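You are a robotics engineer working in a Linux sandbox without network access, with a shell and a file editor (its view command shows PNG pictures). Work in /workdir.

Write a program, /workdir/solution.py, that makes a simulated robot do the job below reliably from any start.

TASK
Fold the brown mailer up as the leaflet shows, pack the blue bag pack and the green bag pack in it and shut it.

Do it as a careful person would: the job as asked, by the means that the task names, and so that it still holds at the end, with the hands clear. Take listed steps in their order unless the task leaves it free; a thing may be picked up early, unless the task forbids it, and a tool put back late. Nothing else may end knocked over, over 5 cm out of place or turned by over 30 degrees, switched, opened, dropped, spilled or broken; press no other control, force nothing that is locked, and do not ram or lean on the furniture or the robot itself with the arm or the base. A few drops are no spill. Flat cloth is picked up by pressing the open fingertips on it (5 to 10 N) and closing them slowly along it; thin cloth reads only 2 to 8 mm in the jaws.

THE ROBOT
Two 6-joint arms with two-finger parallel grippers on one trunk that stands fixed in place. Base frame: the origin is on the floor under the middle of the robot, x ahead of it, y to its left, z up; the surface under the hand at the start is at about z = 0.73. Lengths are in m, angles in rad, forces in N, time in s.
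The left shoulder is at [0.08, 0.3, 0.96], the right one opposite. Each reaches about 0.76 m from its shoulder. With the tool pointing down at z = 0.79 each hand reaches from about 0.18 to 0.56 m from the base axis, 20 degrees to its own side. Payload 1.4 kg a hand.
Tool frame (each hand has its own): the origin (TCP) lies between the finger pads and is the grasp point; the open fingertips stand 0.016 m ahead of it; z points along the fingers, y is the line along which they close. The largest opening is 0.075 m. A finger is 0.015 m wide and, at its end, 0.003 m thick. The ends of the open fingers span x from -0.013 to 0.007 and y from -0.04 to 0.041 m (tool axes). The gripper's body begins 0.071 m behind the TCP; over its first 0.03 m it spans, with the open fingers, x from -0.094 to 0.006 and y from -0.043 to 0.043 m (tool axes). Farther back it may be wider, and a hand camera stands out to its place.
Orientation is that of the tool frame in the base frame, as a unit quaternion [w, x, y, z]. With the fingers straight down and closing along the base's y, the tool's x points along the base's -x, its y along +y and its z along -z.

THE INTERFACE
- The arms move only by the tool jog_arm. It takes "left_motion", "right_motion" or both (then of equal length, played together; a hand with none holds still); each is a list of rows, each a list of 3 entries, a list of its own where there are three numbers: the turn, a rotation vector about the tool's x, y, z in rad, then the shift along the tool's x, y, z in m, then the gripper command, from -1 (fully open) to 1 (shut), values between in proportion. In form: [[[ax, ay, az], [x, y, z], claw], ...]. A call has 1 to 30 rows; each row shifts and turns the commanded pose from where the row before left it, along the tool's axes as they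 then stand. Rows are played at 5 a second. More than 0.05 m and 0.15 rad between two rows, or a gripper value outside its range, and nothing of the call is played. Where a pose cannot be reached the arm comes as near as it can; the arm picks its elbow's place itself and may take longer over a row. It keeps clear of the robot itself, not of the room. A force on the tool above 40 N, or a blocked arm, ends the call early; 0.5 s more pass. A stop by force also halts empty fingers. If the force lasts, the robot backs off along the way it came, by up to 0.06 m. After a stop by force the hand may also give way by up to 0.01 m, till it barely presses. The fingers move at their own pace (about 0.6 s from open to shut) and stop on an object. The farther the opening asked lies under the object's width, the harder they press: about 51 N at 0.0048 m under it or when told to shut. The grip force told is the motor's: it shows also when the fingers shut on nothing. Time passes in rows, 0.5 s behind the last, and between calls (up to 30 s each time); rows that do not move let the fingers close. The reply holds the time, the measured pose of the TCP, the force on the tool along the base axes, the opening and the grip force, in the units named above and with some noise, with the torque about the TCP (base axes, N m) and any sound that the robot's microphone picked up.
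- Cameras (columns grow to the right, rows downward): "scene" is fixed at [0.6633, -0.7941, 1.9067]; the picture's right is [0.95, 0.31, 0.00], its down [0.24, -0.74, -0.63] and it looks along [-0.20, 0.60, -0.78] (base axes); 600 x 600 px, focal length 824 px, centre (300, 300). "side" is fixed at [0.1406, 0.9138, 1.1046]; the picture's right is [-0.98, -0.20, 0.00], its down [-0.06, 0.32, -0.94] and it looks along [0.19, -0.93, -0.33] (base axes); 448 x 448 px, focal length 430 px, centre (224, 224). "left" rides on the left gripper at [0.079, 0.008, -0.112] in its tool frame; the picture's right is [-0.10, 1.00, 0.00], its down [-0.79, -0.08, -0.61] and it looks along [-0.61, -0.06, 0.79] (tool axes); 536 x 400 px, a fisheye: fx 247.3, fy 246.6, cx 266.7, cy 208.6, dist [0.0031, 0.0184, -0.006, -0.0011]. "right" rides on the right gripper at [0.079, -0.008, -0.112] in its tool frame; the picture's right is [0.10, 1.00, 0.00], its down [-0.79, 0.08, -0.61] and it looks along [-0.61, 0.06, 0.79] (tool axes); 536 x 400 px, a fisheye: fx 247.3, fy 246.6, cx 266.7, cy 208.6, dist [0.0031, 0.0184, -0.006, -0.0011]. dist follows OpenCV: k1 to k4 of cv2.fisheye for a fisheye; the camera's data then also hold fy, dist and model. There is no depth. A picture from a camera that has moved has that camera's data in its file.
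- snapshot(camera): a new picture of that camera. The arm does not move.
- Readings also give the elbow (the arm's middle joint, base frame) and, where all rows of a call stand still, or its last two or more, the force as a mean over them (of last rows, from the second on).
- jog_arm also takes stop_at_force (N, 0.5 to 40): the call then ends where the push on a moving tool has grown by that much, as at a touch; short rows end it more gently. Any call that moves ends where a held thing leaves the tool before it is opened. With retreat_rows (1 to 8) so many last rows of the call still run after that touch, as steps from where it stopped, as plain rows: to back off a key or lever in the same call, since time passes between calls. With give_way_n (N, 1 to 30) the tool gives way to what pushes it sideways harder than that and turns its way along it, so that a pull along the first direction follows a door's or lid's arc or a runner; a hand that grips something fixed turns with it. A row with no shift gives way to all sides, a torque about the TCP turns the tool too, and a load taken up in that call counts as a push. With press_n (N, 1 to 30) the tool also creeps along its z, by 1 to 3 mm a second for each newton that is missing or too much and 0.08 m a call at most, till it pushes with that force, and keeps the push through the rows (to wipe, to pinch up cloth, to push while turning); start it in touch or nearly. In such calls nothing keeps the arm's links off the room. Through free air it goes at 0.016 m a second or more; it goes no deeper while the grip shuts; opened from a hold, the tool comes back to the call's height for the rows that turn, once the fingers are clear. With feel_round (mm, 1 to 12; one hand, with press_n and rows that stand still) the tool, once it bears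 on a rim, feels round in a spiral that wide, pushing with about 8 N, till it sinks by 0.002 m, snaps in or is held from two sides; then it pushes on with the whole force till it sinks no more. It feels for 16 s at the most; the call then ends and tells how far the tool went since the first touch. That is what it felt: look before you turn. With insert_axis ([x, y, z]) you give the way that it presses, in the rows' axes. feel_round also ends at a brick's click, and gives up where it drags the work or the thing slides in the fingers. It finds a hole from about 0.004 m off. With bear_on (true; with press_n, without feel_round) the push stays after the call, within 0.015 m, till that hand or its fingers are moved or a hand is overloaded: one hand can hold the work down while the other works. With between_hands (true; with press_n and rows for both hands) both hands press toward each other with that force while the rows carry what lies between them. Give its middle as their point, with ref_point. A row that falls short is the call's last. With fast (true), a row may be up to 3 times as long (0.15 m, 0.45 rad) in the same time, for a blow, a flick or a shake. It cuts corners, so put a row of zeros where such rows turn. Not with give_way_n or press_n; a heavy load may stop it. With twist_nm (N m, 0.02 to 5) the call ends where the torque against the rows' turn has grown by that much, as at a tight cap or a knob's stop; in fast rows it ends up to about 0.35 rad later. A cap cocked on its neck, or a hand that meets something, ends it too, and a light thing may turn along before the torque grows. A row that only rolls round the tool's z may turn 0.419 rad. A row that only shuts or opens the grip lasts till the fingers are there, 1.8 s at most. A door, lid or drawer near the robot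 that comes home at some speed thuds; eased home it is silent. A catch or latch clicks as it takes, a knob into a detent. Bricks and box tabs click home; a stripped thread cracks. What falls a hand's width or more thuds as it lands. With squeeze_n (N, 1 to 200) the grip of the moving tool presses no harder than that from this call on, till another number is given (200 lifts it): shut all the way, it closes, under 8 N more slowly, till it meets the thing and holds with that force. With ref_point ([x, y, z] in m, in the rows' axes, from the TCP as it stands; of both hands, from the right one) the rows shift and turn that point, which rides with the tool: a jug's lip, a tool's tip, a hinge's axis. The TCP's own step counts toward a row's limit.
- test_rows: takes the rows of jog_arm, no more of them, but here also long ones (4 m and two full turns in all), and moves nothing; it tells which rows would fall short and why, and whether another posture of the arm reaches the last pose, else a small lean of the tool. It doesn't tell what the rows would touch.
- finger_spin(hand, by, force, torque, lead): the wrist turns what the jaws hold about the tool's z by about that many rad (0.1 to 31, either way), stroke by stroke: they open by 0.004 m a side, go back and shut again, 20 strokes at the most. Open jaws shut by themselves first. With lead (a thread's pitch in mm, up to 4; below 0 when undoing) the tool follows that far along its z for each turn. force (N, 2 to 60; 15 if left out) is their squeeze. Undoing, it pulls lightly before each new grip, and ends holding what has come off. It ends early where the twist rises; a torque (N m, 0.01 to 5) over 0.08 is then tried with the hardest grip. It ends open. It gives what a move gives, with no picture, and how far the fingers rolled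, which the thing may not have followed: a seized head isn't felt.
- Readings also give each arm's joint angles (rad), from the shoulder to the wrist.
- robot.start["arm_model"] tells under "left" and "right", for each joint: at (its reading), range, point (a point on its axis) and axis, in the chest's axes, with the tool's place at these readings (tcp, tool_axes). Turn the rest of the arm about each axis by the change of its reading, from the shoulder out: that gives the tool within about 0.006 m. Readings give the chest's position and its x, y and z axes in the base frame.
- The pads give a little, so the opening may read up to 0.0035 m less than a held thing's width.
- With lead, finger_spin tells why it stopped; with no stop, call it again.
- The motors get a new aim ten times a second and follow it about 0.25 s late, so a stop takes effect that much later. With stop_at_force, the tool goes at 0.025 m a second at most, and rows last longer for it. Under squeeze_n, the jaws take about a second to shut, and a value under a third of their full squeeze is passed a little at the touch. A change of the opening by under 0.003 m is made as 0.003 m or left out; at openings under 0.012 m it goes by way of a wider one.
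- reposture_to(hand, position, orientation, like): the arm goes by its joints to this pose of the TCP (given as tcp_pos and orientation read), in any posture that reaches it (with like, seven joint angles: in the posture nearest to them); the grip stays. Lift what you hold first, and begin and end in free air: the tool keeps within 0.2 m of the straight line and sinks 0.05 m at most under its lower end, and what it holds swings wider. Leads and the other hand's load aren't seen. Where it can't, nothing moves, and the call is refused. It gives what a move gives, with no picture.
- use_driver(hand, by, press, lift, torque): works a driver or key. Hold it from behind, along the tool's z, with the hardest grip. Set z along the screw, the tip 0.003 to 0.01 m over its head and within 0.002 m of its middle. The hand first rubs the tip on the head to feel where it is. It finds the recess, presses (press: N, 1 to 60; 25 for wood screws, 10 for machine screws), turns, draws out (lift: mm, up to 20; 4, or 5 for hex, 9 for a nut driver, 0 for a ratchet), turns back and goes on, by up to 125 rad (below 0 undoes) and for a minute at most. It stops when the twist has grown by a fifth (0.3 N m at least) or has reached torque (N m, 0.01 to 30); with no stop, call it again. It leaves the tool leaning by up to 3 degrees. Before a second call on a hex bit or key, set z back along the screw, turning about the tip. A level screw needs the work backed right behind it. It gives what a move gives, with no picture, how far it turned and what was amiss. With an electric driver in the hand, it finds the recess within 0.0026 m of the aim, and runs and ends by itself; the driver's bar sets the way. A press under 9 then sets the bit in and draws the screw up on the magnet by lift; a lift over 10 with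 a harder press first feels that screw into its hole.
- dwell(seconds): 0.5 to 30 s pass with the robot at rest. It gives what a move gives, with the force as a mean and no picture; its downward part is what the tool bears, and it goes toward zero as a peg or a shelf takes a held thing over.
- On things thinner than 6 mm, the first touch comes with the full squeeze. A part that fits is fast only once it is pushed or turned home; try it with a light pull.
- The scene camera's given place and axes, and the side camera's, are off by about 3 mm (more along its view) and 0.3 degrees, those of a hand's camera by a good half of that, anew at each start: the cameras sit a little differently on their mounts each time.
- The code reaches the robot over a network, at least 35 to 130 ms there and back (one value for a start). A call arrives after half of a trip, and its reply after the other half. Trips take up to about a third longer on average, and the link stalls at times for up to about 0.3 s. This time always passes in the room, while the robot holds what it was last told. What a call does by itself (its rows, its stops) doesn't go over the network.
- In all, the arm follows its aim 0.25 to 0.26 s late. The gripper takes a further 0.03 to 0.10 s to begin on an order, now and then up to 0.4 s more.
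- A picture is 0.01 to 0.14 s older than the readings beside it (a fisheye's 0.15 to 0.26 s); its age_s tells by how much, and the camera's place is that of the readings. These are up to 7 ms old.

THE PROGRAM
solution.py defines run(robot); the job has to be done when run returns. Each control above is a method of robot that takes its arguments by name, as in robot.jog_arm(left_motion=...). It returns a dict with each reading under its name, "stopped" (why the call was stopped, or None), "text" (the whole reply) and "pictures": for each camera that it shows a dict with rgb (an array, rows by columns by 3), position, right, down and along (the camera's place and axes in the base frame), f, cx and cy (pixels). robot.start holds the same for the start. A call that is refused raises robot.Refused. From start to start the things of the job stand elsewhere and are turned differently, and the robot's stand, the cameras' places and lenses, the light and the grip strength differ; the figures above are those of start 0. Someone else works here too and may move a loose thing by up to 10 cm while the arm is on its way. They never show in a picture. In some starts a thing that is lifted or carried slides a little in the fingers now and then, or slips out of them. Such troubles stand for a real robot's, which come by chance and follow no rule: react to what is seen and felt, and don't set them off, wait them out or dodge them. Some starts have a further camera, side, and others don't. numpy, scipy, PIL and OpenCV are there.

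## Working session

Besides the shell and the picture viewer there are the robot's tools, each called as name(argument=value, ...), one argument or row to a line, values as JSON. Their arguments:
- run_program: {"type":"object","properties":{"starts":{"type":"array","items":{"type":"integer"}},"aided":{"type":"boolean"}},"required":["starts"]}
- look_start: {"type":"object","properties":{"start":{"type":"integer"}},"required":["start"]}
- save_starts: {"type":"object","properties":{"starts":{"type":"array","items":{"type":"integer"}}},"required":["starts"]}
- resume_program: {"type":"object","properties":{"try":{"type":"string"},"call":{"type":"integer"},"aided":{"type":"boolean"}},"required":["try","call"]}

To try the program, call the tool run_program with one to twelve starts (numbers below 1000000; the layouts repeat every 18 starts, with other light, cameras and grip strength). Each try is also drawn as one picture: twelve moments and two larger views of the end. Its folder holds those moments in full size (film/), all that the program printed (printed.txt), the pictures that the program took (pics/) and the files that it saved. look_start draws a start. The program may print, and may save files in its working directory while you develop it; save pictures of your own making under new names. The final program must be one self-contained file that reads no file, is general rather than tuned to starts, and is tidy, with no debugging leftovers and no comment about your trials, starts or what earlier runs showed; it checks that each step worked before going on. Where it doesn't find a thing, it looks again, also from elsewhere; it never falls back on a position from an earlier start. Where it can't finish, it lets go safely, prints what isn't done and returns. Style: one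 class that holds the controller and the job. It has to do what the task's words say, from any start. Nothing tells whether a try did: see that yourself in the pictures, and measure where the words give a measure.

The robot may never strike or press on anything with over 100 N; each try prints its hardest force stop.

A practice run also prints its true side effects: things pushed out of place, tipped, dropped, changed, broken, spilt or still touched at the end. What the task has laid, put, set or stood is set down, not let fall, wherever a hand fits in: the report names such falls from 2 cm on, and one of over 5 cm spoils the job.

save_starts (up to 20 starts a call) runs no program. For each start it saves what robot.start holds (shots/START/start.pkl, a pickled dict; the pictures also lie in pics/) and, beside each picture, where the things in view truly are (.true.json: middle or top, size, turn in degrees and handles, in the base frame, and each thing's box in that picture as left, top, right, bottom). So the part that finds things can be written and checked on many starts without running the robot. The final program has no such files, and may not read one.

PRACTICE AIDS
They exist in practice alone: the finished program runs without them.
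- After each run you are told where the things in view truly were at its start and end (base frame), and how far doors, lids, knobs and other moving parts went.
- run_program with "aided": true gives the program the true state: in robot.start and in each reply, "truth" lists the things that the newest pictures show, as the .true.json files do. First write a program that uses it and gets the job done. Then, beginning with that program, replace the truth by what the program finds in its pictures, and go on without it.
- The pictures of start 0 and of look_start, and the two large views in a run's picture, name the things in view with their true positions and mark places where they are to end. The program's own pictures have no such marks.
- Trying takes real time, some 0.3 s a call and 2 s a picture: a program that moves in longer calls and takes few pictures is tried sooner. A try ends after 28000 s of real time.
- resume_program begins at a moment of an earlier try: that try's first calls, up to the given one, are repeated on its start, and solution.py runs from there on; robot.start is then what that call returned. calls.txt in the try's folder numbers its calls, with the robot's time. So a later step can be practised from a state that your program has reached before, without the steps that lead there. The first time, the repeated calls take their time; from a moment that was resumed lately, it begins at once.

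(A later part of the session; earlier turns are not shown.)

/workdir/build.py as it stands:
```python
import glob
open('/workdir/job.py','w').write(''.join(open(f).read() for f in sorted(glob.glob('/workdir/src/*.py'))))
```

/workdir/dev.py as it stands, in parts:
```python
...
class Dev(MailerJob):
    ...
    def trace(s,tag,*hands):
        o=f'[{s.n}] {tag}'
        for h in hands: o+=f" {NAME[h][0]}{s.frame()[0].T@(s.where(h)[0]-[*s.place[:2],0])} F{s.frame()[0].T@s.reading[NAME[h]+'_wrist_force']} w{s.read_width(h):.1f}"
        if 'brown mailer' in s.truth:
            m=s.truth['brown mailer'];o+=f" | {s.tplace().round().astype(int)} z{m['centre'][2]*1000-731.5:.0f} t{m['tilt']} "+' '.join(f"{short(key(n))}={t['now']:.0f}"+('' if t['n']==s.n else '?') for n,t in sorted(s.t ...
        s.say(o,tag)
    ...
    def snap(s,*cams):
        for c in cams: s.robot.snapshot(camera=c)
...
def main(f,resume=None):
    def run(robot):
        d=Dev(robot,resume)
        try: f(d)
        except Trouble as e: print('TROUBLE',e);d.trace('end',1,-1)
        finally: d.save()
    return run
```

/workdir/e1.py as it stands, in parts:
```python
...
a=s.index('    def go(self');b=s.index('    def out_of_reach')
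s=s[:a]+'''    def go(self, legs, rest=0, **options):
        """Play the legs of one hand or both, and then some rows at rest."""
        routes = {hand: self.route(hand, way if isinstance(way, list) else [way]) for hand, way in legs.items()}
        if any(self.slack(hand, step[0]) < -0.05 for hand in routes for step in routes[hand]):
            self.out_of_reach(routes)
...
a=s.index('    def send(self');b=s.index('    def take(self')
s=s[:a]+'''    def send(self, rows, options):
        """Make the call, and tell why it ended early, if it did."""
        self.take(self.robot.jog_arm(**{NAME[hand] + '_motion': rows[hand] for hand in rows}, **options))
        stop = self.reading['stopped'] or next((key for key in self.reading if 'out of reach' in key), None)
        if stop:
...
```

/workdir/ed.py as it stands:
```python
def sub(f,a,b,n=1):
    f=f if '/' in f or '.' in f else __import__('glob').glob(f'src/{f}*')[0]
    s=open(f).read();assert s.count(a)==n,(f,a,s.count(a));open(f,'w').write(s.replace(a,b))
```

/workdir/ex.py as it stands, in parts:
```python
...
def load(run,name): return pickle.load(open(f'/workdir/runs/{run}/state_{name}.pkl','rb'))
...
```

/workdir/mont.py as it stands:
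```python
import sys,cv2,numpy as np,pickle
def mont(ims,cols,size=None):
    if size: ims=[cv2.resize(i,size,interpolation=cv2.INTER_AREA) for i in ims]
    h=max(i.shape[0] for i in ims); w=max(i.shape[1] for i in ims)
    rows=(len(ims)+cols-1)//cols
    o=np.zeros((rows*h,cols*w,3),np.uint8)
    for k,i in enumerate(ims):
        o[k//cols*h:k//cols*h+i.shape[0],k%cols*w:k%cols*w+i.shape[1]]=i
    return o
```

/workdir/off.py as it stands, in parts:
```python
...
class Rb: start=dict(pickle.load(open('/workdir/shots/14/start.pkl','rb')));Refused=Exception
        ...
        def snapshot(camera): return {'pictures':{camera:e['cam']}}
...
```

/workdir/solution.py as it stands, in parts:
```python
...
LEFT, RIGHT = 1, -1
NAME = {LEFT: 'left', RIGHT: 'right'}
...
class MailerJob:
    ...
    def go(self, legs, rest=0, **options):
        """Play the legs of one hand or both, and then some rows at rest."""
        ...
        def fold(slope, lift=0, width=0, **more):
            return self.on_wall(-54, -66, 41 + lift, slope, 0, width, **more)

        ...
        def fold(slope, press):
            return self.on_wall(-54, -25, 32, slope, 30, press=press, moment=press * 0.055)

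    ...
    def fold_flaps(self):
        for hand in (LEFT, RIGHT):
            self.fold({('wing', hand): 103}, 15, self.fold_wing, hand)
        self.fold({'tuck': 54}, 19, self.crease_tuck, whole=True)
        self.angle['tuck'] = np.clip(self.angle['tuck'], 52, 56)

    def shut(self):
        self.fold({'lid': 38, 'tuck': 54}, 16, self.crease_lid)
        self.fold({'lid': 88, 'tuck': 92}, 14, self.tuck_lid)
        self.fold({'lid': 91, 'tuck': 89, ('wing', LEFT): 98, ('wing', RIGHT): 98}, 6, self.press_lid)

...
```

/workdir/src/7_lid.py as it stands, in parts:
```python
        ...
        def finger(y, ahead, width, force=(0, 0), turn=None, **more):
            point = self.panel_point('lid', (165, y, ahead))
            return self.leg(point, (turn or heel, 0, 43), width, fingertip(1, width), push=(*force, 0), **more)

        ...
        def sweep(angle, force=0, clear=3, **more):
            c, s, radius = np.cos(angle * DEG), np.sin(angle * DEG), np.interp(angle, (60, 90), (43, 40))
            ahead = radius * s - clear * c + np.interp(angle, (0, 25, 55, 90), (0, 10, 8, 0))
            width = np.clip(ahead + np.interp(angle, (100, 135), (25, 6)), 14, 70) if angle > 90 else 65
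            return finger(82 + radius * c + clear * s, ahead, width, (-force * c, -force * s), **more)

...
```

resume_program(
  try="118_start86",
  call=307,
  aided=true,
)

```text
start 86: the program ran to its end; ended at 1292 s after 201 calls; force stops 0; side effects: none; picture: runs/121_start86/film.png
truly, at the start (base frame, m): brown mailer middle [0.445, -0.003, 0.731], turned -71.0 degrees; blue bag pack middle [0.562, 0.377, 0.738], turned 42.0 degrees; brown mailer inside top [0.449, -0.002, 0.733], turned -71.0 degrees; green bag pack middle [0.608, -0.293, 0.738], turned 153.0 degrees; brown mailer left front ear middle [0.33, 0.077, 0.731], turned to -0.0 degrees (shut 90.0, open 0.0); brown mailer left inner wall middle [0.383, 0.175, 0.731], turned to 0.0 degrees (shut 90.0, open 0.0); brown mailer left wall top middle [0.393, 0.144, 0.731], turned to 0.0 degrees (shut 90.0, open 0.0); brown mailer left outer wall middle [0.404, 0.113, 0.731], turned to -0.0 degrees (shut 90.0, open 0.0); brown mailer left back ear middle [0.485, 0.132, 0.731], turned to 0.0 degrees (shut 90.0, open 0.0); brown mailer front wall middle [0.366, -0.03, 0.731], turned to 0.0 degrees (shut 90.0, open 0.0); brown mailer back wall middle [0.524, 0.025, 0.731], turned to -0.0 degrees (shut 90.0, open 0.0); brown mailer left lid wing middle [0.567, 0.15, 0.731], turned to 0.0 degrees (shut 90.0, open 0.0); brown mailer right front ear middle [0.405, -0.137, 0.731], turned to -0.0 degrees (shut 90.0, open 0.0); brown mailer lid middle [0.601, 0.052, 0.731], turned to -0.0 degrees (shut 90.0, open 0.0); brown mailer right outer wall middle [0.486, -0.119, 0.731], turned to -0.0 degrees (shut 90.0, open 0.0); brown mailer right back ear middle [0.56, -0.083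, 0.731], turned to 0.0 degrees (shut 90.0, open 0.0)
truly, at the end (base frame, m): brown mailer middle [0.432, -0.018, 0.731], turned 0.0 degrees; blue bag pack middle [0.432, -0.015, 0.741], turned 2.0 degrees; brown mailer inside top [0.432, -0.014, 0.733], turned 0.0 degrees; green bag pack middle [0.439, -0.011, 0.758], turned 4.0 degrees; brown mailer front wall middle [0.432, -0.072, 0.761], turned to 89.9 degrees (shut 90.0, open 0.0); brown mailer tuck flap middle [0.432, -0.035, 0.871], turned to 90.1 degrees (shut 90.0, open 0.0); brown mailer left wall top middle [0.342, -0.018, 0.791], turned to 80.7 degrees (shut 90.0, open 0.0); brown mailer left lid wing middle [0.352, -0.008, 0.827], turned to 96.4 degrees (shut 90.0, open 0.0); brown mailer left outer wall middle [0.338, -0.018, 0.761], turned to 89.6 degrees (shut 90.0, open 0.0); brown mailer lid middle [0.432, 0.012, 0.837], turned to 27.8 degrees (shut 90.0, open 0.0); brown mailer back wall middle [0.432, 0.036, 0.761], turned to 89.8 degrees (shut 90.0, open 0.0); brown mailer right lid wing middle [0.511, -0.007, 0.827], turned to 96.4 degrees (shut 90.0, open 0.0); brown mailer right wall top middle [0.522, -0.018, 0.791], turned to 80.8 degrees (shut 90.0, open 0.0)
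truly, parts that move: brown mailer left front ear turns from 90 (shut) to 0 (open) degrees: -0 at the start, -0 to 89.5 on the way, 89.5 at the end; brown mailer left inner wall turns from 90 (shut) to 0 (open) degrees: 0 at the start, 0 to 98.6 on the way, 98.5 at the end; brown mailer left wall top turns from 90 (shut) to 0 (open) degrees: 0 at the start, 0 to 80.7 on the way, 80.7 at the end; brown mailer left outer wall turns from 90 (shut) to 0 (open) degrees: -0 at the start, -0 to 89.6 on the way, 89.6 at the end; brown mailer left back ear turns from 90 (shut) to 0 (open) degrees: 0 at the start, 0 to 89.5 on the way, 89.5 at the end; brown mailer front wall turns from 90 (shut) to 0 (open) degrees: 0 at the start, 0 to 91 on the way, 89.9 at the end; brown mailer back wall turns from 90 (shut) to 0 (open) degrees: -0 at the start, -0 to 91.3 on the way, 89.8 at the end; brown mailer left lid wing turns from 90 (shut) to 0 (open) degrees: 0 at the start, -1.2 to 172 on the way, 96.4 at the end
 w0.0 | [441 -69  99] z-0 t0 Lw=96 lid=30 Rw=96 tuck=123
[390] down -22.3 r[ 4.4 14.8 84. ] F[-1.4  0.5  4.2] w50.2 l[52.5 -0.1 44.8] F[4.2 2.  2.2] w0.0 | [441 -69  99] z-0 t0 Lw=96 lid=36 Rw=96 tuck=128
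Setback: the tuck flap does not pass inside the front wall.
[390] WITHDRAW the tuck flap does not pass inside the front wall
[411] placed r[-12.2   5.8 138.4] F[-0.1 -0.3  2.1] w50.0 l[59.2 -1.4 43.5] F[2.9 2.1 2.8] w0.0 | [439 -71  97] z-0 t0 Lw=96 lid=35 Rw=96 tuck=84
[414] down -22.2 r[ 17.3   7.3 118.1] F[-3.7  1.9  3.4] w50.2 l[52.4 -2.1 46.8] F[4.8 1.7 2.3] w0.0 | [440 -77  96] z-0 t0 Lw=96 lid=29 Rw=96 tuck=146
Setback: the tuck flap does not pass inside the front wall.
[414] WITHDRAW the tuck flap does not pass inside the front wall
[435] placed r[ -5.6   5.6 143.1] F[-0.8 -0.6  2.1] w50.0 l[58.6 -0.9 43.4] F[1.5 3.3 3.8] w0.0 | [435 -55  96] z-0 t0 Lw=96 lid=30 Rw=96 tuck=88
[438] down -20.0 r[ 10.9   8.3 110.7] F[-3.7  3.5  1.4] w50.0 l[55.3 -2.2 44.6] F[3.7 2.2 1.9] w0.0 | [436 -58  95] z-0 t0 Lw=96 lid=34 Rw=96 tuck=141
[439] down -21.3 r[ 6.  15.2 95.1] F[-1.  -0.5  2.5] w50.0 l[53.5 -0.6 44.6] F[3.1 2.  3.1] w0.0 | [435 -60  95] z-0 t0 Lw=96 lid=29 Rw=96 tuck=122
[440] down -22.4 r[ 5.3 14.9 85.3] F[0.  0.3 3.5] w50.2 l[52.8  0.1 44.6] F[2.6 1.9 2.6] w0.0 | [435 -60  95] z-0 t0 Lw=96 lid=35 Rw=96 tuck=127
Setback: the tuck flap does not pass inside the front wall.
[440] WITHDRAW the tuck flap does not pass inside the front wall
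[461] placed r[-10.1   8.2 135.7] F[-0.9 -0.9  2.9] w50.0 l[59.2  0.  43.8] F[1.9 3.6 2.8] w0.0 | [434 -63  94] z-0 t0 Lw=96 lid=34 Rw=96 tuck=90
[464] down -27.0 r[ 24.2   8.  123.1] F[-4.1  3.4  2.2] w50.2 l[52.8 -0.9 46.8] F[5.  3.2 2.7] w0.0 | [436 -69  94] z-0 t0 Lw=96 lid=25 Rw=96 tuck=150
Setback: the tuck flap does not pass inside the front wall.
[464] WITHDRAW the tuck flap does not pass inside the front wall
[485] placed r[ -5.6   8.6 141.2] F[-0.2  0.6  2.9] w50.0 l[59.3  0.3 44.2] F[1.8 3.3 3.4] w0.0 | [431 -38  90] z-0 t0 Lw=96 lid=30 Rw=96 tuck=91
[488] down -25.3 r[ 19.8   6.9 121.7] F[-4.8  3.5  2.1] w50.2 l[54.2 -0.3 45.1] F[3.3 3.6 3.2] w0.0 | [433 -41  90] z0 t0 Lw=96 lid=28 Rw=96 tuck=146
Setback: the tuck flap does not pass inside the front wall.
[488] WITHDRAW the tuck flap does not pass inside the front wall
TROUBLE a panel does not stay folded
[508] end l[407.1 126.2 181.1] F[-2.   2.9  0.1] w75.1 r[-364.8  129.4  177.1] F[ 3.2  4.2 -2. ] w75.1 | [432 -18  90] z-0 t0 Lw=96 lid=28 Rw=96 tuck=90
```

```bash
cd /workdir && cp old/final_v3.py solution.py && python - <<'E'
import pickle,glob,sys
import numpy as np
rows=[]
for r in sorted(glob.glob('runs/11[78]_*')+glob.glob('runs/12[01]_*')):
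    try: L=pickle.load(open(r+'/log.pkl','rb'))['log']
    except Exception as e: continue
    for i,e in enumerate(L):
        if e['kind']=='dwell':
            for nm in ('left','right'):
                k=f'brown mailer {nm} lid wing'
                t=e['truth'].get(k)
                if t and t['now']>165 and t['n']>=e['n']-2:
                    dt=e['r']['time_s']-L[i-1]['r']['time_s']
                    after=[x['truth'][k]['now'] for x in L[i+3:i+40] if x['truth'][k]['n']>e['n']+1]
                    rows.append((round(dt,1),after[0] if after else None,after[-1] if after else None,r[5:],nm))
for x in sorted(rows,key=lambda x:x[0]): print(*x,end=' | ')
E
```

```text
1.1 95.9 95.8 118_start87 left | 1.1 96.0 96.0 118_start87 right | 1.1 96.0 96.0 118_start93 right | 1.1 96.2 96.1 118_start95 left | 1.2 96.2 96.2 118_start81 left | 1.2 96.3 96.1 118_start81 right | 1.2 96.6 96.5 118_start86 left | 1.2 96.5 96.4 118_start86 right | 1.2 96.4 96.3 118_start89 left | 1.2 96.5 96.4 118_start89 right | 1.2 96.3 96.2 118_start93 left | 1.2 96.1 96.1 118_start95 right | 1.3 96.7 96.6 118_start88 left | 1.3 96.6 96.6 118_start88 right | 1.3 96.6 96.6 118_start90 left | 1.4 96.7 96.7 118_start90 right | 1.7 97.5 97.4 121_start86 right | 1.8 97.7 97.6 121_start86 left | 2.2 98.7 98.6 120_start86 right | 2.3 98.5 98.5 120_start86 left | 3.6 100.3 100.2 117_start83 left | 3.7 100.3 100.3 117_start82 right | 6.6 102.3 102.2 117_start85 left | 6.7 102.3 102.1 117_start77 right | 6.7 102.4 102.3 117_start78 left | 6.7 102.4 102.3 117_start78 right | 6.7 102.3 102.2 117_start93 left | 6.8 102.3 102.2 117_start84 right | 8.6 102.8 102.7 117_start83 right | 8.7 103.0 102.9 117_start77 left | 8.7 102.9 102.8 117_start82 left | 8.7 102.8 102.7 117_start93 right | 10.5 103.2 103.1 117_start80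 left | 10.6 103.2 103.1 117_start84 left | 10.6 103.1 103.0 117_start85 right | 10.6 103.2 103.1 117_start95 left | 10.6 103.1 103.0 117_start95 right | 12.6 103.3 103.2 117_start80 right | 12.7 103.3 103.2 117_start76 left | 12.8 103.3 103.2 117_start76 right | 
```

```bash
cd /workdir && python - <<'E'
import pickle,glob,sys
n=0
for r in sorted(glob.glob('runs/*')):
    k=int(r[5:8])
    if k<85 or k>117: continue
    try: L=pickle.load(open(r+'/log.pkl','rb'))['log']
    except Exception as e: continue
    if not L or 'brown mailer lid' not in L[-1]['truth'] or L[-1]['truth']['brown mailer lid']['now']<85: continue
    n+=1
    for nm in ('left','right'):
        key=f'brown mailer {nm} lid wing'
        seq=[(e['n'],e['truth'][key]['now'],e['truth']['brown mailer lid']['now'],e['truth']['brown mailer tuck flap']['now']) for e in L if key in e['truth'] and 'brown mailer tuck flap' in e['truth'] and 'brown mailer lid' in e['truth']]
        top=[i for i,x in enumerate(seq) if x[1]>165]
        if not top: continue
        s=[x for x in seq[top[-1]+1:]]
        if s and abs(s[-1][1]-s[0][1])>1.5:
            ch=[s[0]]+[b for a,b in zip(s,s[1:]) if abs(a[1]-b[1])>1]
            print(r[5:],nm,[(x[0],round(x[1]),'lid',round(x[2]),'tuck',round(x[3])) for x in ch])
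print(n,'shut runs')
E
ls runs/119_start104/pics | grep png | tail -24 | tr '\n' ' '; echo; ls runs/119_start106/pics | grep png | tail -24 | tr '\n' ' '
```

```text
30 shut runs
351_scene.png 352_left.png 356_scene.png 357_left.png 358_right.png 365_scene.png 366_right.png 374_scene.png 375_right.png 381_scene.png 382_left.png 383_right.png 394_scene.png 395_left.png 396_right.png 405_scene.png 406_left.png 407_right.png 418_scene.png 419_left.png 420_right.png 425_scene.png 426_left.png 427_right.png 
366_left.png 367_right.png 374_scene.png 375_right.png 383_scene.png 384_right.png 390_scene.png 391_left.png 392_right.png 403_scene.png 404_left.png 405_right.png 413_scene.png 414_left.png 415_right.png 422_scene.png 423_left.png 424_right.png 435_scene.png 436_left.png 437_right.png 442_scene.png 443_left.png 444_right.png 
```

```bash
cd /workdir && python - <<'E'
import cv2
from mont import mont
ims=[]
for r,ns in (('119_start104',['396_right','407_right','395_left','406_left']),('119_start106',['405_right','424_right','404_left','423_left'])):
    for n in ns:
        i=cv2.imread(f'runs/{r}/pics/{n}.png'); cv2.putText(i,r[-3:]+' '+n,(5,20),0,.6,(0,255,255),2); ims.append(i)
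cv2.imwrite('wings119.png',mont(ims,4))
E
```

```text
(no output)
```

View /workdir/wings119.png

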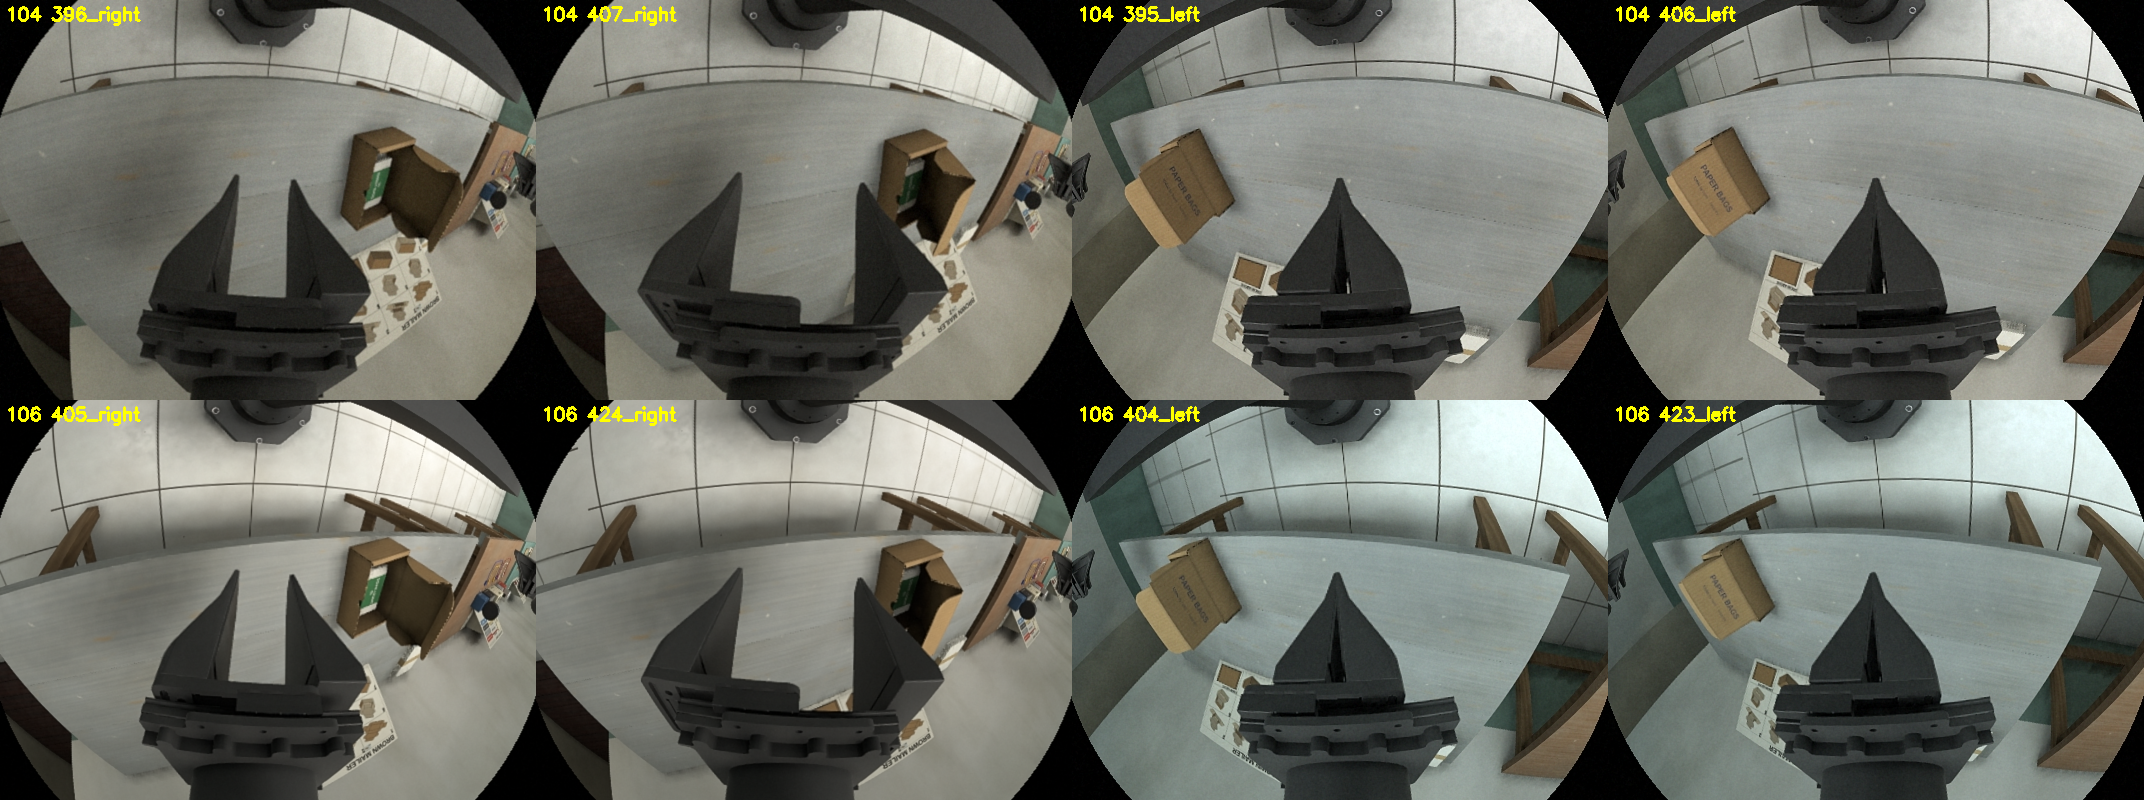

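```bash
cd /workdir && sed -n '305,395p' runs/119_start104/calls.txt | awk '{printf "%s:%s:%s ", $1,$2,substr($4,1,4)}'; cat > peek.py <<'E'
def run(robot):
    for c in ('scene','left','right'):
        t=robot.snapshot(camera=c)['truth']
        print(c,[(x['name'][13:],x['now']) for x in (t['things'] if isinstance(t,dict) else t) if 'now' in x and ('lid' in x['name'] or 'tuck' in x['name'])])
E
cp peek.py solution.py
```

```text
305:889.8:jog_ 306:894.0:jog_ 307:898.1:jog_ 308:899.5:jog_ 309:900.9:jog_ 310:901.1:snap 311:901.2:snap 312:907.2:jog_ 313:909.0:jog_ 314:910.4:jog_ 315:914.1:jog_ 316:934.7:dwel 317:940.5:jog_ 318:944.4:jog_ 319:944.5:snap 320:944.7:snap 321:948.6:jog_ 322:950.0:jog_ 323:954.4:jog_ 324:954.5:snap 325:954.7:snap 326:954.9:snap 327:959.1:jog_ 328:960.4:jog_ 329:964.6:jog_ 330:966.0:jog_ 331:967.5:jog_ 332:968.9:jog_ 333:969.0:snap 334:969.2:snap 335:976.6:jog_ 336:978.4:jog_ 337:979.8:jog_ 338:983.5:jog_ 339:1004.1:dwel 340:1010.2:jog_ 341:1014.0:jog_ 342:1014.1:snap 343:1014.3:snap 344:1023.9:jog_ 345:1024.7:jog_ 346:1027.8:jog_ 347:1033.5:jog_ 348:1038.0:jog_ 349:1038.1:snap 350:1038.3:snap 351:1038.4:snap 352:1045.9:jog_ 353:1047.1:jog_ 354:1049.0:jog_ 355:1050.8:jog_ 356:1052.7:jog_ 357:1054.5:jog_ 358:1067.1:dwel 359:1069.0:jog_ 360:1071.2:jog_ 361:1074.7:jog_ 362:1074.8:snap 363:1075.0:snap 364:1075.2:snap 365:1085.4:jog_ 366:1088.6:jog_ 367:1090.1:jog_ 368:1091.5:jog_ 369:1092.9:jog_ 370:1105.5:dwel 371:1108.6:jog_ 372:1112.2:jog_ 373:1112.3:snap 374:1112.5:snap 375:1112.7:snap 376:1123.0:jog_ 377:1126.3:jog_ 378:1127.4:jog_ 379:1128.8:jog_ 380:1130.2:jog_ 381:1131.7:jog_ 382:1135.9:jog_ 383:1146.5:dwel 384:1149.0:jog_ 385:1152.8:jog_ 386:1152.9:snap 387:1153.1:snap 388:1153.3:snap 389:1160.0:jog_ 390:1180.6:dwel 391:1182.6:jog_ 392:1185.7:jog_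 393:1185.8:snap 394:1186.0:snap 395:1186.1:snap 
```

resume_program(
  try="119_start104",
  call=318,
  aided=true,
)

```text
start 104: the program ran to its end; ended at 945 s after 3 calls; force stops 0; side effects: order box front is still touched; picture: runs/122_start104/film.png
truly, at the start (base frame, m): brown mailer middle [0.445, -0.003, 0.731], turned -71.0 degrees; blue bag pack middle [0.562, 0.377, 0.738], turned 42.0 degrees; brown mailer inside top [0.449, -0.002, 0.733], turned -71.0 degrees; green bag pack middle [0.608, -0.293, 0.738], turned 153.0 degrees; brown mailer left front ear middle [0.33, 0.077, 0.731], turned to -0.0 degrees (shut 90.0, open 0.0); brown mailer left inner wall middle [0.383, 0.175, 0.731], turned to 0.0 degrees (shut 90.0, open 0.0); brown mailer left wall top middle [0.393, 0.144, 0.731], turned to 0.0 degrees (shut 90.0, open 0.0); brown mailer left outer wall middle [0.404, 0.113, 0.731], turned to -0.0 degrees (shut 90.0, open 0.0); brown mailer front wall middle [0.366, -0.03, 0.731], turned to 0.0 degrees (shut 90.0, open 0.0); brown mailer left back ear middle [0.485, 0.132, 0.731], turned to 0.0 degrees (shut 90.0, open 0.0); brown mailer back wall middle [0.524, 0.025, 0.731], turned to -0.0 degrees (shut 90.0, open 0.0); brown mailer left lid wing middle [0.567, 0.15, 0.731], turned to 0.0 degrees (shut 90.0, open 0.0); brown mailer right front ear middle [0.405, -0.137, 0.731], turned to -0.0 degrees (shut 90.0, open 0.0); brown mailer lid middle [0.601, 0.052, 0.731], turned to -0.0 degrees (shut 90.0, open 0.0); brown mailer right outer wall middle [0.486, -0.119, 0.731], turned to -0.0 degrees (shut 90.0, open 0.0); brown mailer right back ear middle [0.56, -0.083, 0.731], turned to 0.0 degrees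 (shut 90.0, open 0.0)
truly, at the end (base frame, m): brown mailer middle [0.406, 0.003, 0.731], turned -89.0 degrees; blue bag pack middle [0.404, 0.004, 0.741], turned -89.0 degrees; brown mailer inside top [0.41, 0.003, 0.733], turned -89.0 degrees; green bag pack middle [0.407, -0.009, 0.758], turned -88.0 degrees; brown mailer right front ear middle [0.378, -0.088, 0.76], turned to 89.5 degrees (shut 90.0, open 0.0); brown mailer right inner wall middle [0.408, -0.084, 0.763], turned to 98.6 degrees (shut 90.0, open 0.0); brown mailer right wall top middle [0.408, -0.087, 0.791], turned to 80.6 degrees (shut 90.0, open 0.0); brown mailer right outer wall middle [0.408, -0.091, 0.761], turned to 89.6 degrees (shut 90.0, open 0.0); brown mailer front wall middle [0.352, 0.002, 0.761], turned to 90.2 degrees (shut 90.0, open 0.0); brown mailer right back ear middle [0.438, -0.087, 0.76], turned to 89.5 degrees (shut 90.0, open 0.0); brown mailer back wall middle [0.461, 0.004, 0.761], turned to 89.3 degrees (shut 90.0, open 0.0); brown mailer right lid wing middle [0.464, -0.1, 0.843], turned to 0.6 degrees (shut 90.0, open 0.0); brown mailer lid middle [0.463, 0.004, 0.843], turned to -1.3 degrees (shut 90.0, open 0.0); brown mailer left front ear middle [0.375, 0.092, 0.76], turned to 89.5 degrees (shut 90.0, open 0.0); brown mailer left inner wall middle [0.405, 0.089, 0.763], turned to 98.1 degrees (shut 90.0, open 0.0); brown mailer left wall top middle [0.405, 0.093, 0.791], turned to 81.1 degrees (shut 90.0, open 0.0)
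truly, parts that move: brown mailer left front ear turns from 90 (shut) to 0 (open) degrees: -0 at the start, -19.5 to 164.1 on the way, 89.5 at the end; brown mailer left inner wall turns from 90 (shut) to 0 (open) degrees: 0 at the start, 0 to 108.4 on the way, 98.1 at the end; brown mailer left wall top turns from 90 (shut) to 0 (open) degrees: 0 at the start, 0 to 96.5 on the way, 81.1 at the end; brown mailer left outer wall turns from 90 (shut) to 0 (open) degrees: -0 at the start, -0 to 90.5 on the way, 89.6 at the end; brown mailer front wall turns from 90 (shut) to 0 (open) degrees: 0 at the start, 0 to 145 on the way, 90.2 at the end; brown mailer left back ear turns from 90 (shut) to 0 (open) degrees: 0 at the start, -26.4 to 153.6 on the way, 89.5 at the end; brown mailer back wall turns from 90 (shut) to 0 (open) degrees: -0 at the start, -0 to 148.6 on the way, 89.3 at the end; brown mailer left lid wing turns from 90 (shut) to 0 (open) degrees: 0 at the start, -8.4 to 172 on the way, 83.7 at the end
scene [('right lid wing', 0.6), ('lid', -1.3)]
left [('right lid wing', 0.6), ('lid', -1.3)]
right [('right lid wing', 0.6), ('lid', -1.3)]
```

```bash
cd /workdir
cat > upto.py <<'E'
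import sys; sys.path.insert(0,'/workdir')
from dev import *
def f(d):
    d.QUIET=True
    for s in (d.lay_out,d.raise_walls,d.fold_ears,d.roll_sides,d.pack): s()
    d.QUIET=();d.HIDE='ear|wall'
    for hand in (LEFT,RIGHT): d.fold({('wing', hand): 103}, 15, d.fold_wing, hand)
run=main(f)
E
cp upto.py solution.py; sed -n '/def fold_wing/,/def face_lid/p' src/7_lid.py | tail -20
```

```text
            ahead = radius * s - clear * c + np.interp(angle, (0, 25, 55, 90), (0, 10, 8, 0))
            width = np.clip(ahead + np.interp(angle, (100, 135), (25, 6)), 14, 70) if angle > 90 else 65
            return finger(82 + radius * c + clear * s, ahead, width, (-force * c, -force * s), **more)

        self.hold_box(-hand, 418)
        heel = max((88, 90, 86, 92, 84, 95, 81, 98), key=comfort)
        self.go({hand: [dict(finger(190, -25, 65), swing=True), finger(125, -25, 65)]})
        self.go({hand: [sweep(0, pace=12), sweep(15, 1.5, pace=12)]})
        push = self.insist(hand, lambda force: sweep(32, force, rows=3), 3)
        self.go({hand: [sweep(angle, np.interp(angle, (60, 120, 150), (push, 2.5, 0)), pace=12)
                        for angle in range(45, 166, 15)] + [finger(45, 5, 0, rows=4)]}, rest=2)
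        self.snap(NAME[hand])
        self.trace('flat', hand)
        if not 4 < self.read_width(hand) < 12:
            raise Trouble('the wing and the lid are not in the jaws')
        self.wait(20)
        self.go({hand: [sweep(angle, rows=3) for angle in (160, 150, 135, 120, 105, 90)] +
                       [finger(125, 40, 65, pace=10), finger(170, 40, 65)]})

    def face_lid(self):
```

run_program(
  starts=[104,106],
  aided=true,
)

```text
start 104: the program ran to its end; ended at 998 s after 350 calls; force stops 0; side effects: order box front is still touched; picture: runs/123_start104/film.png
truly, at the start (base frame, m): brown mailer middle [0.445, -0.003, 0.731], turned -71.0 degrees; blue bag pack middle [0.562, 0.377, 0.738], turned 42.0 degrees; brown mailer inside top [0.449, -0.002, 0.733], turned -71.0 degrees; green bag pack middle [0.608, -0.293, 0.738], turned 153.0 degrees; brown mailer left front ear middle [0.33, 0.077, 0.731], turned to -0.0 degrees (shut 90.0, open 0.0); brown mailer left inner wall middle [0.383, 0.175, 0.731], turned to 0.0 degrees (shut 90.0, open 0.0); brown mailer left wall top middle [0.393, 0.144, 0.731], turned to 0.0 degrees (shut 90.0, open 0.0); brown mailer left outer wall middle [0.404, 0.113, 0.731], turned to -0.0 degrees (shut 90.0, open 0.0); brown mailer front wall middle [0.366, -0.03, 0.731], turned to 0.0 degrees (shut 90.0, open 0.0); brown mailer left back ear middle [0.485, 0.132, 0.731], turned to 0.0 degrees (shut 90.0, open 0.0); brown mailer back wall middle [0.524, 0.025, 0.731], turned to -0.0 degrees (shut 90.0, open 0.0); brown mailer left lid wing middle [0.567, 0.15, 0.731], turned to 0.0 degrees (shut 90.0, open 0.0); brown mailer right front ear middle [0.405, -0.137,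 0.731], turned to -0.0 degrees (shut 90.0, open 0.0); brown mailer lid middle [0.601, 0.052, 0.731], turned to -0.0 degrees (shut 90.0, open 0.0); brown mailer right outer wall middle [0.486, -0.119, 0.731], turned to -0.0 degrees (shut 90.0, open 0.0); brown mailer right back ear middle [0.56, -0.083, 0.731], turned to 0.0 degrees (shut 90.0, open 0.0)
truly, at the end (base frame, m): brown mailer middle [0.408, -0.001, 0.732], turned -89.0 degrees; blue bag pack middle [0.406, 0.002, 0.742], turned -90.0 degrees; brown mailer inside top [0.412, -0.001, 0.733], turned -89.0 degrees; green bag pack middle [0.406, -0.005, 0.759], turned -89.0 degrees; brown mailer left front ear middle [0.376, 0.089, 0.76], turned to 89.5 degrees (shut 90.0, open 0.0); brown mailer front wall middle [0.354, -0.001, 0.761], turned to 89.6 degrees (shut 90.0, open 0.0); brown mailer left inner wall middle [0.407, 0.086, 0.763], turned to 98.4 degrees (shut 90.0, open 0.0); brown mailer left wall top middle [0.407, 0.089, 0.791], turned to 80.8 degrees (shut 90.0, open 0.0); brown mailer left outer wall middle [0.407, 0.093, 0.761], turned to 89.6 degrees (shut 90.0, open 0.0); brown mailer left back ear middle [0.437, 0.09, 0.76], turned to 89.5 degrees (shut 90.0, open 0.0); brown mailer left lid wing middle [0.44, 0.076, 0.844], turned to 103.4 degrees (shut 90.0, open 0.0); brown mailer back wall middle [0.462, 0.0, 0.761], turned to 90.2 degrees (shut 90.0, open 0.0); brown mailer lid middle [0.462, 0.0, 0.843], turned to -0.7 degrees (shut 90.0, open 0.0); brown mailer right front ear middle [0.378, -0.091, 0.76], turned to 89.5 degrees (shut 90.0, open 0.0); brown mailer right inner wall middle [0.409, -0.087, 0.763], turned to 98.2 degrees (shut 90.0, open 0.0); brown mailer right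 wall top middle [0.409, -0.091, 0.791], turned to 81.0 degrees (shut 90.0, open 0.0)
truly, parts that move: brown mailer left front ear turns from 90 (shut) to 0 (open) degrees: -0 at the start, -19.6 to 151 on the way, 89.5 at the end; brown mailer left inner wall turns from 90 (shut) to 0 (open) degrees: 0 at the start, 0 to 110 on the way, 98.4 at the end; brown mailer left wall top turns from 90 (shut) to 0 (open) degrees: 0 at the start, 0 to 96.3 on the way, 80.8 at the end; brown mailer left outer wall turns from 90 (shut) to 0 (open) degrees: -0 at the start, -0 to 90.4 on the way, 89.6 at the end; brown mailer front wall turns from 90 (shut) to 0 (open) degrees: 0 at the start, 0 to 145 on the way, 89.6 at the end; brown mailer left back ear turns from 90 (shut) to 0 (open) degrees: 0 at the start, -27.3 to 150.4 on the way, 89.5 at the end; brown mailer back wall turns from 90 (shut) to 0 (open) degrees: -0 at the start, -0 to 148.7 on the way, 90.2 at the end; brown mailer left lid wing turns from 90 (shut) to 0 (open) degrees: 0 at the start, -3 to 172 on the way, 103.4 at the end
[311] grip front wall r[-56.1  48.7  31.4] F[-0.4  4.6  2.5] w2.6 | [464 -50 -50] z0 t0 
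[316] look [422.5   0.4  -0.8] 0.92 238 err [12.5  1.4 -0.8] t0 lid=1(-1)
[319] insist 3.0 -4.3 l[ 53.9 118.5 106.8] F[ 5.8  2.6 -1.9] w65.0 | [408  -1   1] z0 t1 Lw=37
[321] flat l[ 49.6  54.7 110.5] F[ 4.8  3.  -1.4] w6.3 | [409  -1   0] z-0 t0 Lw=172
[326] look [421.3  -1.9  -0.7] 0.91 234 err [11.3  0.1 -0.7] t0 lid=2(-1) Lw=102(104)
MARK fold_wing1 326 t=929.9
[332] look [420.7  -0.2  -0.9] 0.92 462 err [12.7  1.8 -0.9] t0 lid=1(-1)
[335] grip front wall l[-55.8  49.3  30.7] F[-0.8  2.2  1.3] w2.3 | [409  -2   0] z0 t0 Lw=104
[340] look [421.4   1.6  -0.6] 0.90 236 err [14.4  2.6 -0.6] t0 lid=2(-1)
[343] insist 3.0 -1.8 r[ 58.  115.1 111.3] F[ 8.1  1.6 -2.1] w65.3 | [407  -1   0] z2 t1 Lw=103 Rw=36
[345] flat r[ 51.7  51.2 111.7] F[ 5.7  2.3 -0.8] w6.3 | [408  -1   1] z0 t0 Lw=103? Rw=172
[350] look [420.8   2.1  -0.3] 0.85 238 err [12.8  3.1 -1.3] t0 lid=2(-1) Rw=103(104)
MARK fold_wing-1 350 t=998.0

start 106: the program ran to its end; ended at 1043 s after 371 calls; force stops 0; side effects: order box front is still touched; picture: runs/123_start106/film.png
truly, at the start (base frame, m): brown mailer middle [0.508, -0.143, 0.731], turned 29.0 degrees; blue bag pack middle [0.609, 0.276, 0.738], turned 138.0 degrees; brown mailer inside top [0.506, -0.139, 0.733], turned 29.0 degrees; green bag pack middle [0.58, -0.358, 0.738], turned -87.0 degrees; brown mailer left inner wall middle [0.344, -0.235, 0.731], turned to -0.0 degrees (shut 90.0, open 0.0); brown mailer left wall top middle [0.372, -0.219, 0.731], turned to -0.0 degrees (shut 90.0, open 0.0); brown mailer left front ear middle [0.449, -0.27, 0.731], turned to -0.0 degrees (shut 90.0, open 0.0); brown mailer left outer wall middle [0.401, -0.203, 0.731], turned to -0.0 degrees (shut 90.0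, open 0.0)
truly, at the end (base frame, m): brown mailer middle [0.419, 0.013, 0.732], turned -89.0 degrees; blue bag pack middle [0.417, 0.01, 0.741], turned 91.0 degrees; brown mailer inside top [0.423, 0.013, 0.733], turned -89.0 degrees; green bag pack middle [0.419, 0.006, 0.758], turned 90.0 degrees; brown mailer left front ear middle [0.387, 0.103, 0.759], turned to 89.5 degrees (shut 90.0, open 0.0); brown mailer front wall middle [0.365, 0.012, 0.761], turned to 90.4 degrees (shut 90.0, open 0.0); brown mailer left inner wall middle [0.417, 0.099, 0.763], turned to 98.6 degrees (shut 90.0, open 0.0); brown mailer left wall top middle [0.417, 0.103, 0.791], turned to 80.6 degrees (shut 90.0, open 0.0); brown mailer left outer wall middle [0.417, 0.107, 0.761], turned to 89.6 degrees (shut 90.0, open 0.0); brown mailer left back ear middle [0.447, 0.104, 0.76], turned to 89.5 degrees (shut 90.0, open 0.0); brown mailer left lid wing middle [0.451, 0.091, 0.844], turned to 103.4 degrees (shut 90.0, open 0.0); brown mailer back wall middle [0.473, 0.014, 0.761], turned to 89.8 degrees (shut 90.0, open 0.0); brown mailer lid middle [0.474, 0.014, 0.843], turned to -0.7 degrees (shut 90.0, open 0.0); brown mailer right front ear middle [0.39, -0.077, 0.759], turned to 89.5 degrees (shut 90.0, open 0.0); brown mailer right inner wall middle [0.42, -0.073, 0.763], turned to 98.3 degrees (shut 90.0, open 0.0); brown mailer right wall top middle [0.42, -0.077, 0.791], turned to 80.9 degrees (shut 90.0, open 0.0)
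truly, parts that move: brown mailer left inner wall turns from 90 (shut) to 0 (open) degrees: -0 at the start, -0 to 106.1 on the way, 98.6 at the end; brown mailer left wall top turns from 90 (shut) to 0 (open) degrees: -0 at the start, -0 to 97.5 on the way, 80.6 at the end; brown mailer left front ear turns from 90 (shut) to 0 (open) degrees: -0 at the start, -20.6 to 158.8 on the way, 89.5 at the end; brown mailer left outer wall turns from 90 (shut) to 0 (open) degrees: -0 at the start, -1.4 to 90.5 on the way, 89.6 at the end; brown mailer left back ear turns from 90 (shut) to 0 (open) degrees: 0 at the start, -26.9 to 154.7 on the way, 89.5 at the end; brown mailer front wall turns from 90 (shut) to 0 (open) degrees: 0 at the start, 0 to 145.4 on the way, 90.4 at the end; brown mailer tuck flap turns from 90 (shut) to 0 (open) degrees: -0 at the start, -1.3 to -0 on the way, -1.3 at the end; brown mailer left lid wing turns from 90 (shut) to 0 (open) degrees: 0 at the start, -3.6 to 172 on the way, 103.4 at the end
[332] grip front wall r[-54.9  49.   30.6] F[-0.1  5.5  1.9] w2.5 | [542 -49 -52] z0 t0 
[337] look [417.5  -0.4  -0.5] 0.83 223 err [  0.5 -16.4  -0.5] t0 lid=-0(-1)
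[340] insist 3.0 1.5 l[ 62.1 118.4 111.8] F[ 8.   2.8 -2.1] w65.0 | [416  17   1] z2 t2 Lw=30
[342] flat l[ 48.8  51.  112.6] F[5.2 2.9 1.2] w7.5 | [416  17   0] z-0 t0 Lw=172
[347] look [415.3   0.6   0.3] 0.78 222 err [ -0.7 -16.4   0.3] t0 lid=-1(-2) Lw=101(104)
MARK fold_wing1 347 t=975.9
[353] look [418.5   3.   -0.4] 0.78 464 err [  2.5 -14.   -0.4] t0 lid=0(-1)
[356] grip front wall l[-60.5  48.6  29. ] F[-3.6  3.4  1.6] w2.0 | [415  17   0] z0 t0 Lw=103
[361] look [421.5   1.8   0.3] 0.85 248 err [  3.5 -11.2  -0.7] t0 lid=1(-1)
[364] insist 3.0 -1.1 r[ 58.8 117.6 107.7] F[ 5.9  1.2 -2.4] w65.3 | [418  13   1] z0 t1 Lw=103 Rw=38
[366] flat r[ 51.1  50.1 110.4] F[3.8 1.9 0. ] w6.5 | [418  13   1] z-0 t0 Lw=103? Rw=172
[371] look [422.2   0.8   0.3] 0.74 248 err [  3.2 -12.2  -0.7] t0 lid=1(-1) Rw=103(104)
MARK fold_wing-1 371 t=1043.2
```

```bash
cd /workdir && python - <<'E'
from ed import sub
sub('7_lid', """        self.go({hand: [sweep(angle, rows=3) for angle in (160, 150, 135, 120, 105, 90)] +
                       [finger(125, 40, 65, pace=10), finger(170, 40, 65)]})
""", """        self.go({hand: [sweep(angle, rows=3) for angle in (160, 150, 135, 120, 105, 90)] + [finger(135, 42, 65, pace=10)]})
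        self.view(finger, hand)
        self.go({hand: [finger(105, 33, 65, pace=10), finger(66, 33, 65, (0, -1), pace=6), finger(95, 33, 65, pace=4),
                        finger(170, 40, 65)]})
""")
sub('7_lid', """        The lid gives way to the push, so the finger's arc is centred ahead of it at first.\"\"\"
""", """        The lid gives way to the push, so the finger's arc is centred ahead of it at first.
        A last nudge leaves the wing leaning inward, where it clears the side wall and backs the tuck flap.\"\"\"
""")
E
python build.py && diff src/7_lid.py old/src_v3/7_lid.py
cat > drag.py <<'E'
import sys; sys.path.insert(0,'/workdir')
from dev import *
def view(s,finger,hand):
    s.go({hand:[finger(135,62,65),finger(55,62,65),finger(55,35,65,pace=10),finger(105,35,65,pace=8),finger(135,50,65,pace=8)]},rest=3)
    s.snap(NAME[hand],'scene');s.trace('dragged',hand)
def f(d):
    d.QUIET=('mark','grip front wall','grip tuck flap','flat','lid bent')
    d.HIDE='ear|wall'
    Dev.view=view
    say=Dev.say
    Dev.say=lambda s,o,tag='': say(s,o,'mark' if tag.startswith(('tuck bent','insist')) else tag)
    d.fold_flaps()
    d.shut()
run=main(f,('118_start86','green'))
E
cp drag.py solution.py
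```

```text
100,101c100
<         The lid gives way to the push, so the finger's arc is centred ahead of it at first.
<         A last nudge leaves the wing leaning inward, where it clears the side wall and backs the tuck flap."""
---
>         The lid gives way to the push, so the finger's arc is centred ahead of it at first."""
128,131c127,128
<         self.go({hand: [sweep(angle, rows=3) for angle in (160, 150, 135, 120, 105, 90)] + [finger(135, 42, 65, pace=10)]})
<         self.view(finger, hand)
<         self.go({hand: [finger(105, 33, 65, pace=10), finger(66, 33, 65, (0, -1), pace=6), finger(95, 33, 65, pace=4),
<                         finger(170, 40, 65)]})
---
>         self.go({hand: [sweep(angle, rows=3) for angle in (160, 150, 135, 120, 105, 90)] +
>                        [finger(125, 40, 65, pace=10), finger(170, 40, 65)]})
```

```bash
cd /workdir && cmp drag.py solution.py && grep -n "self.view(finger" job.py
```

```text
1445:        self.view(finger, hand)
```

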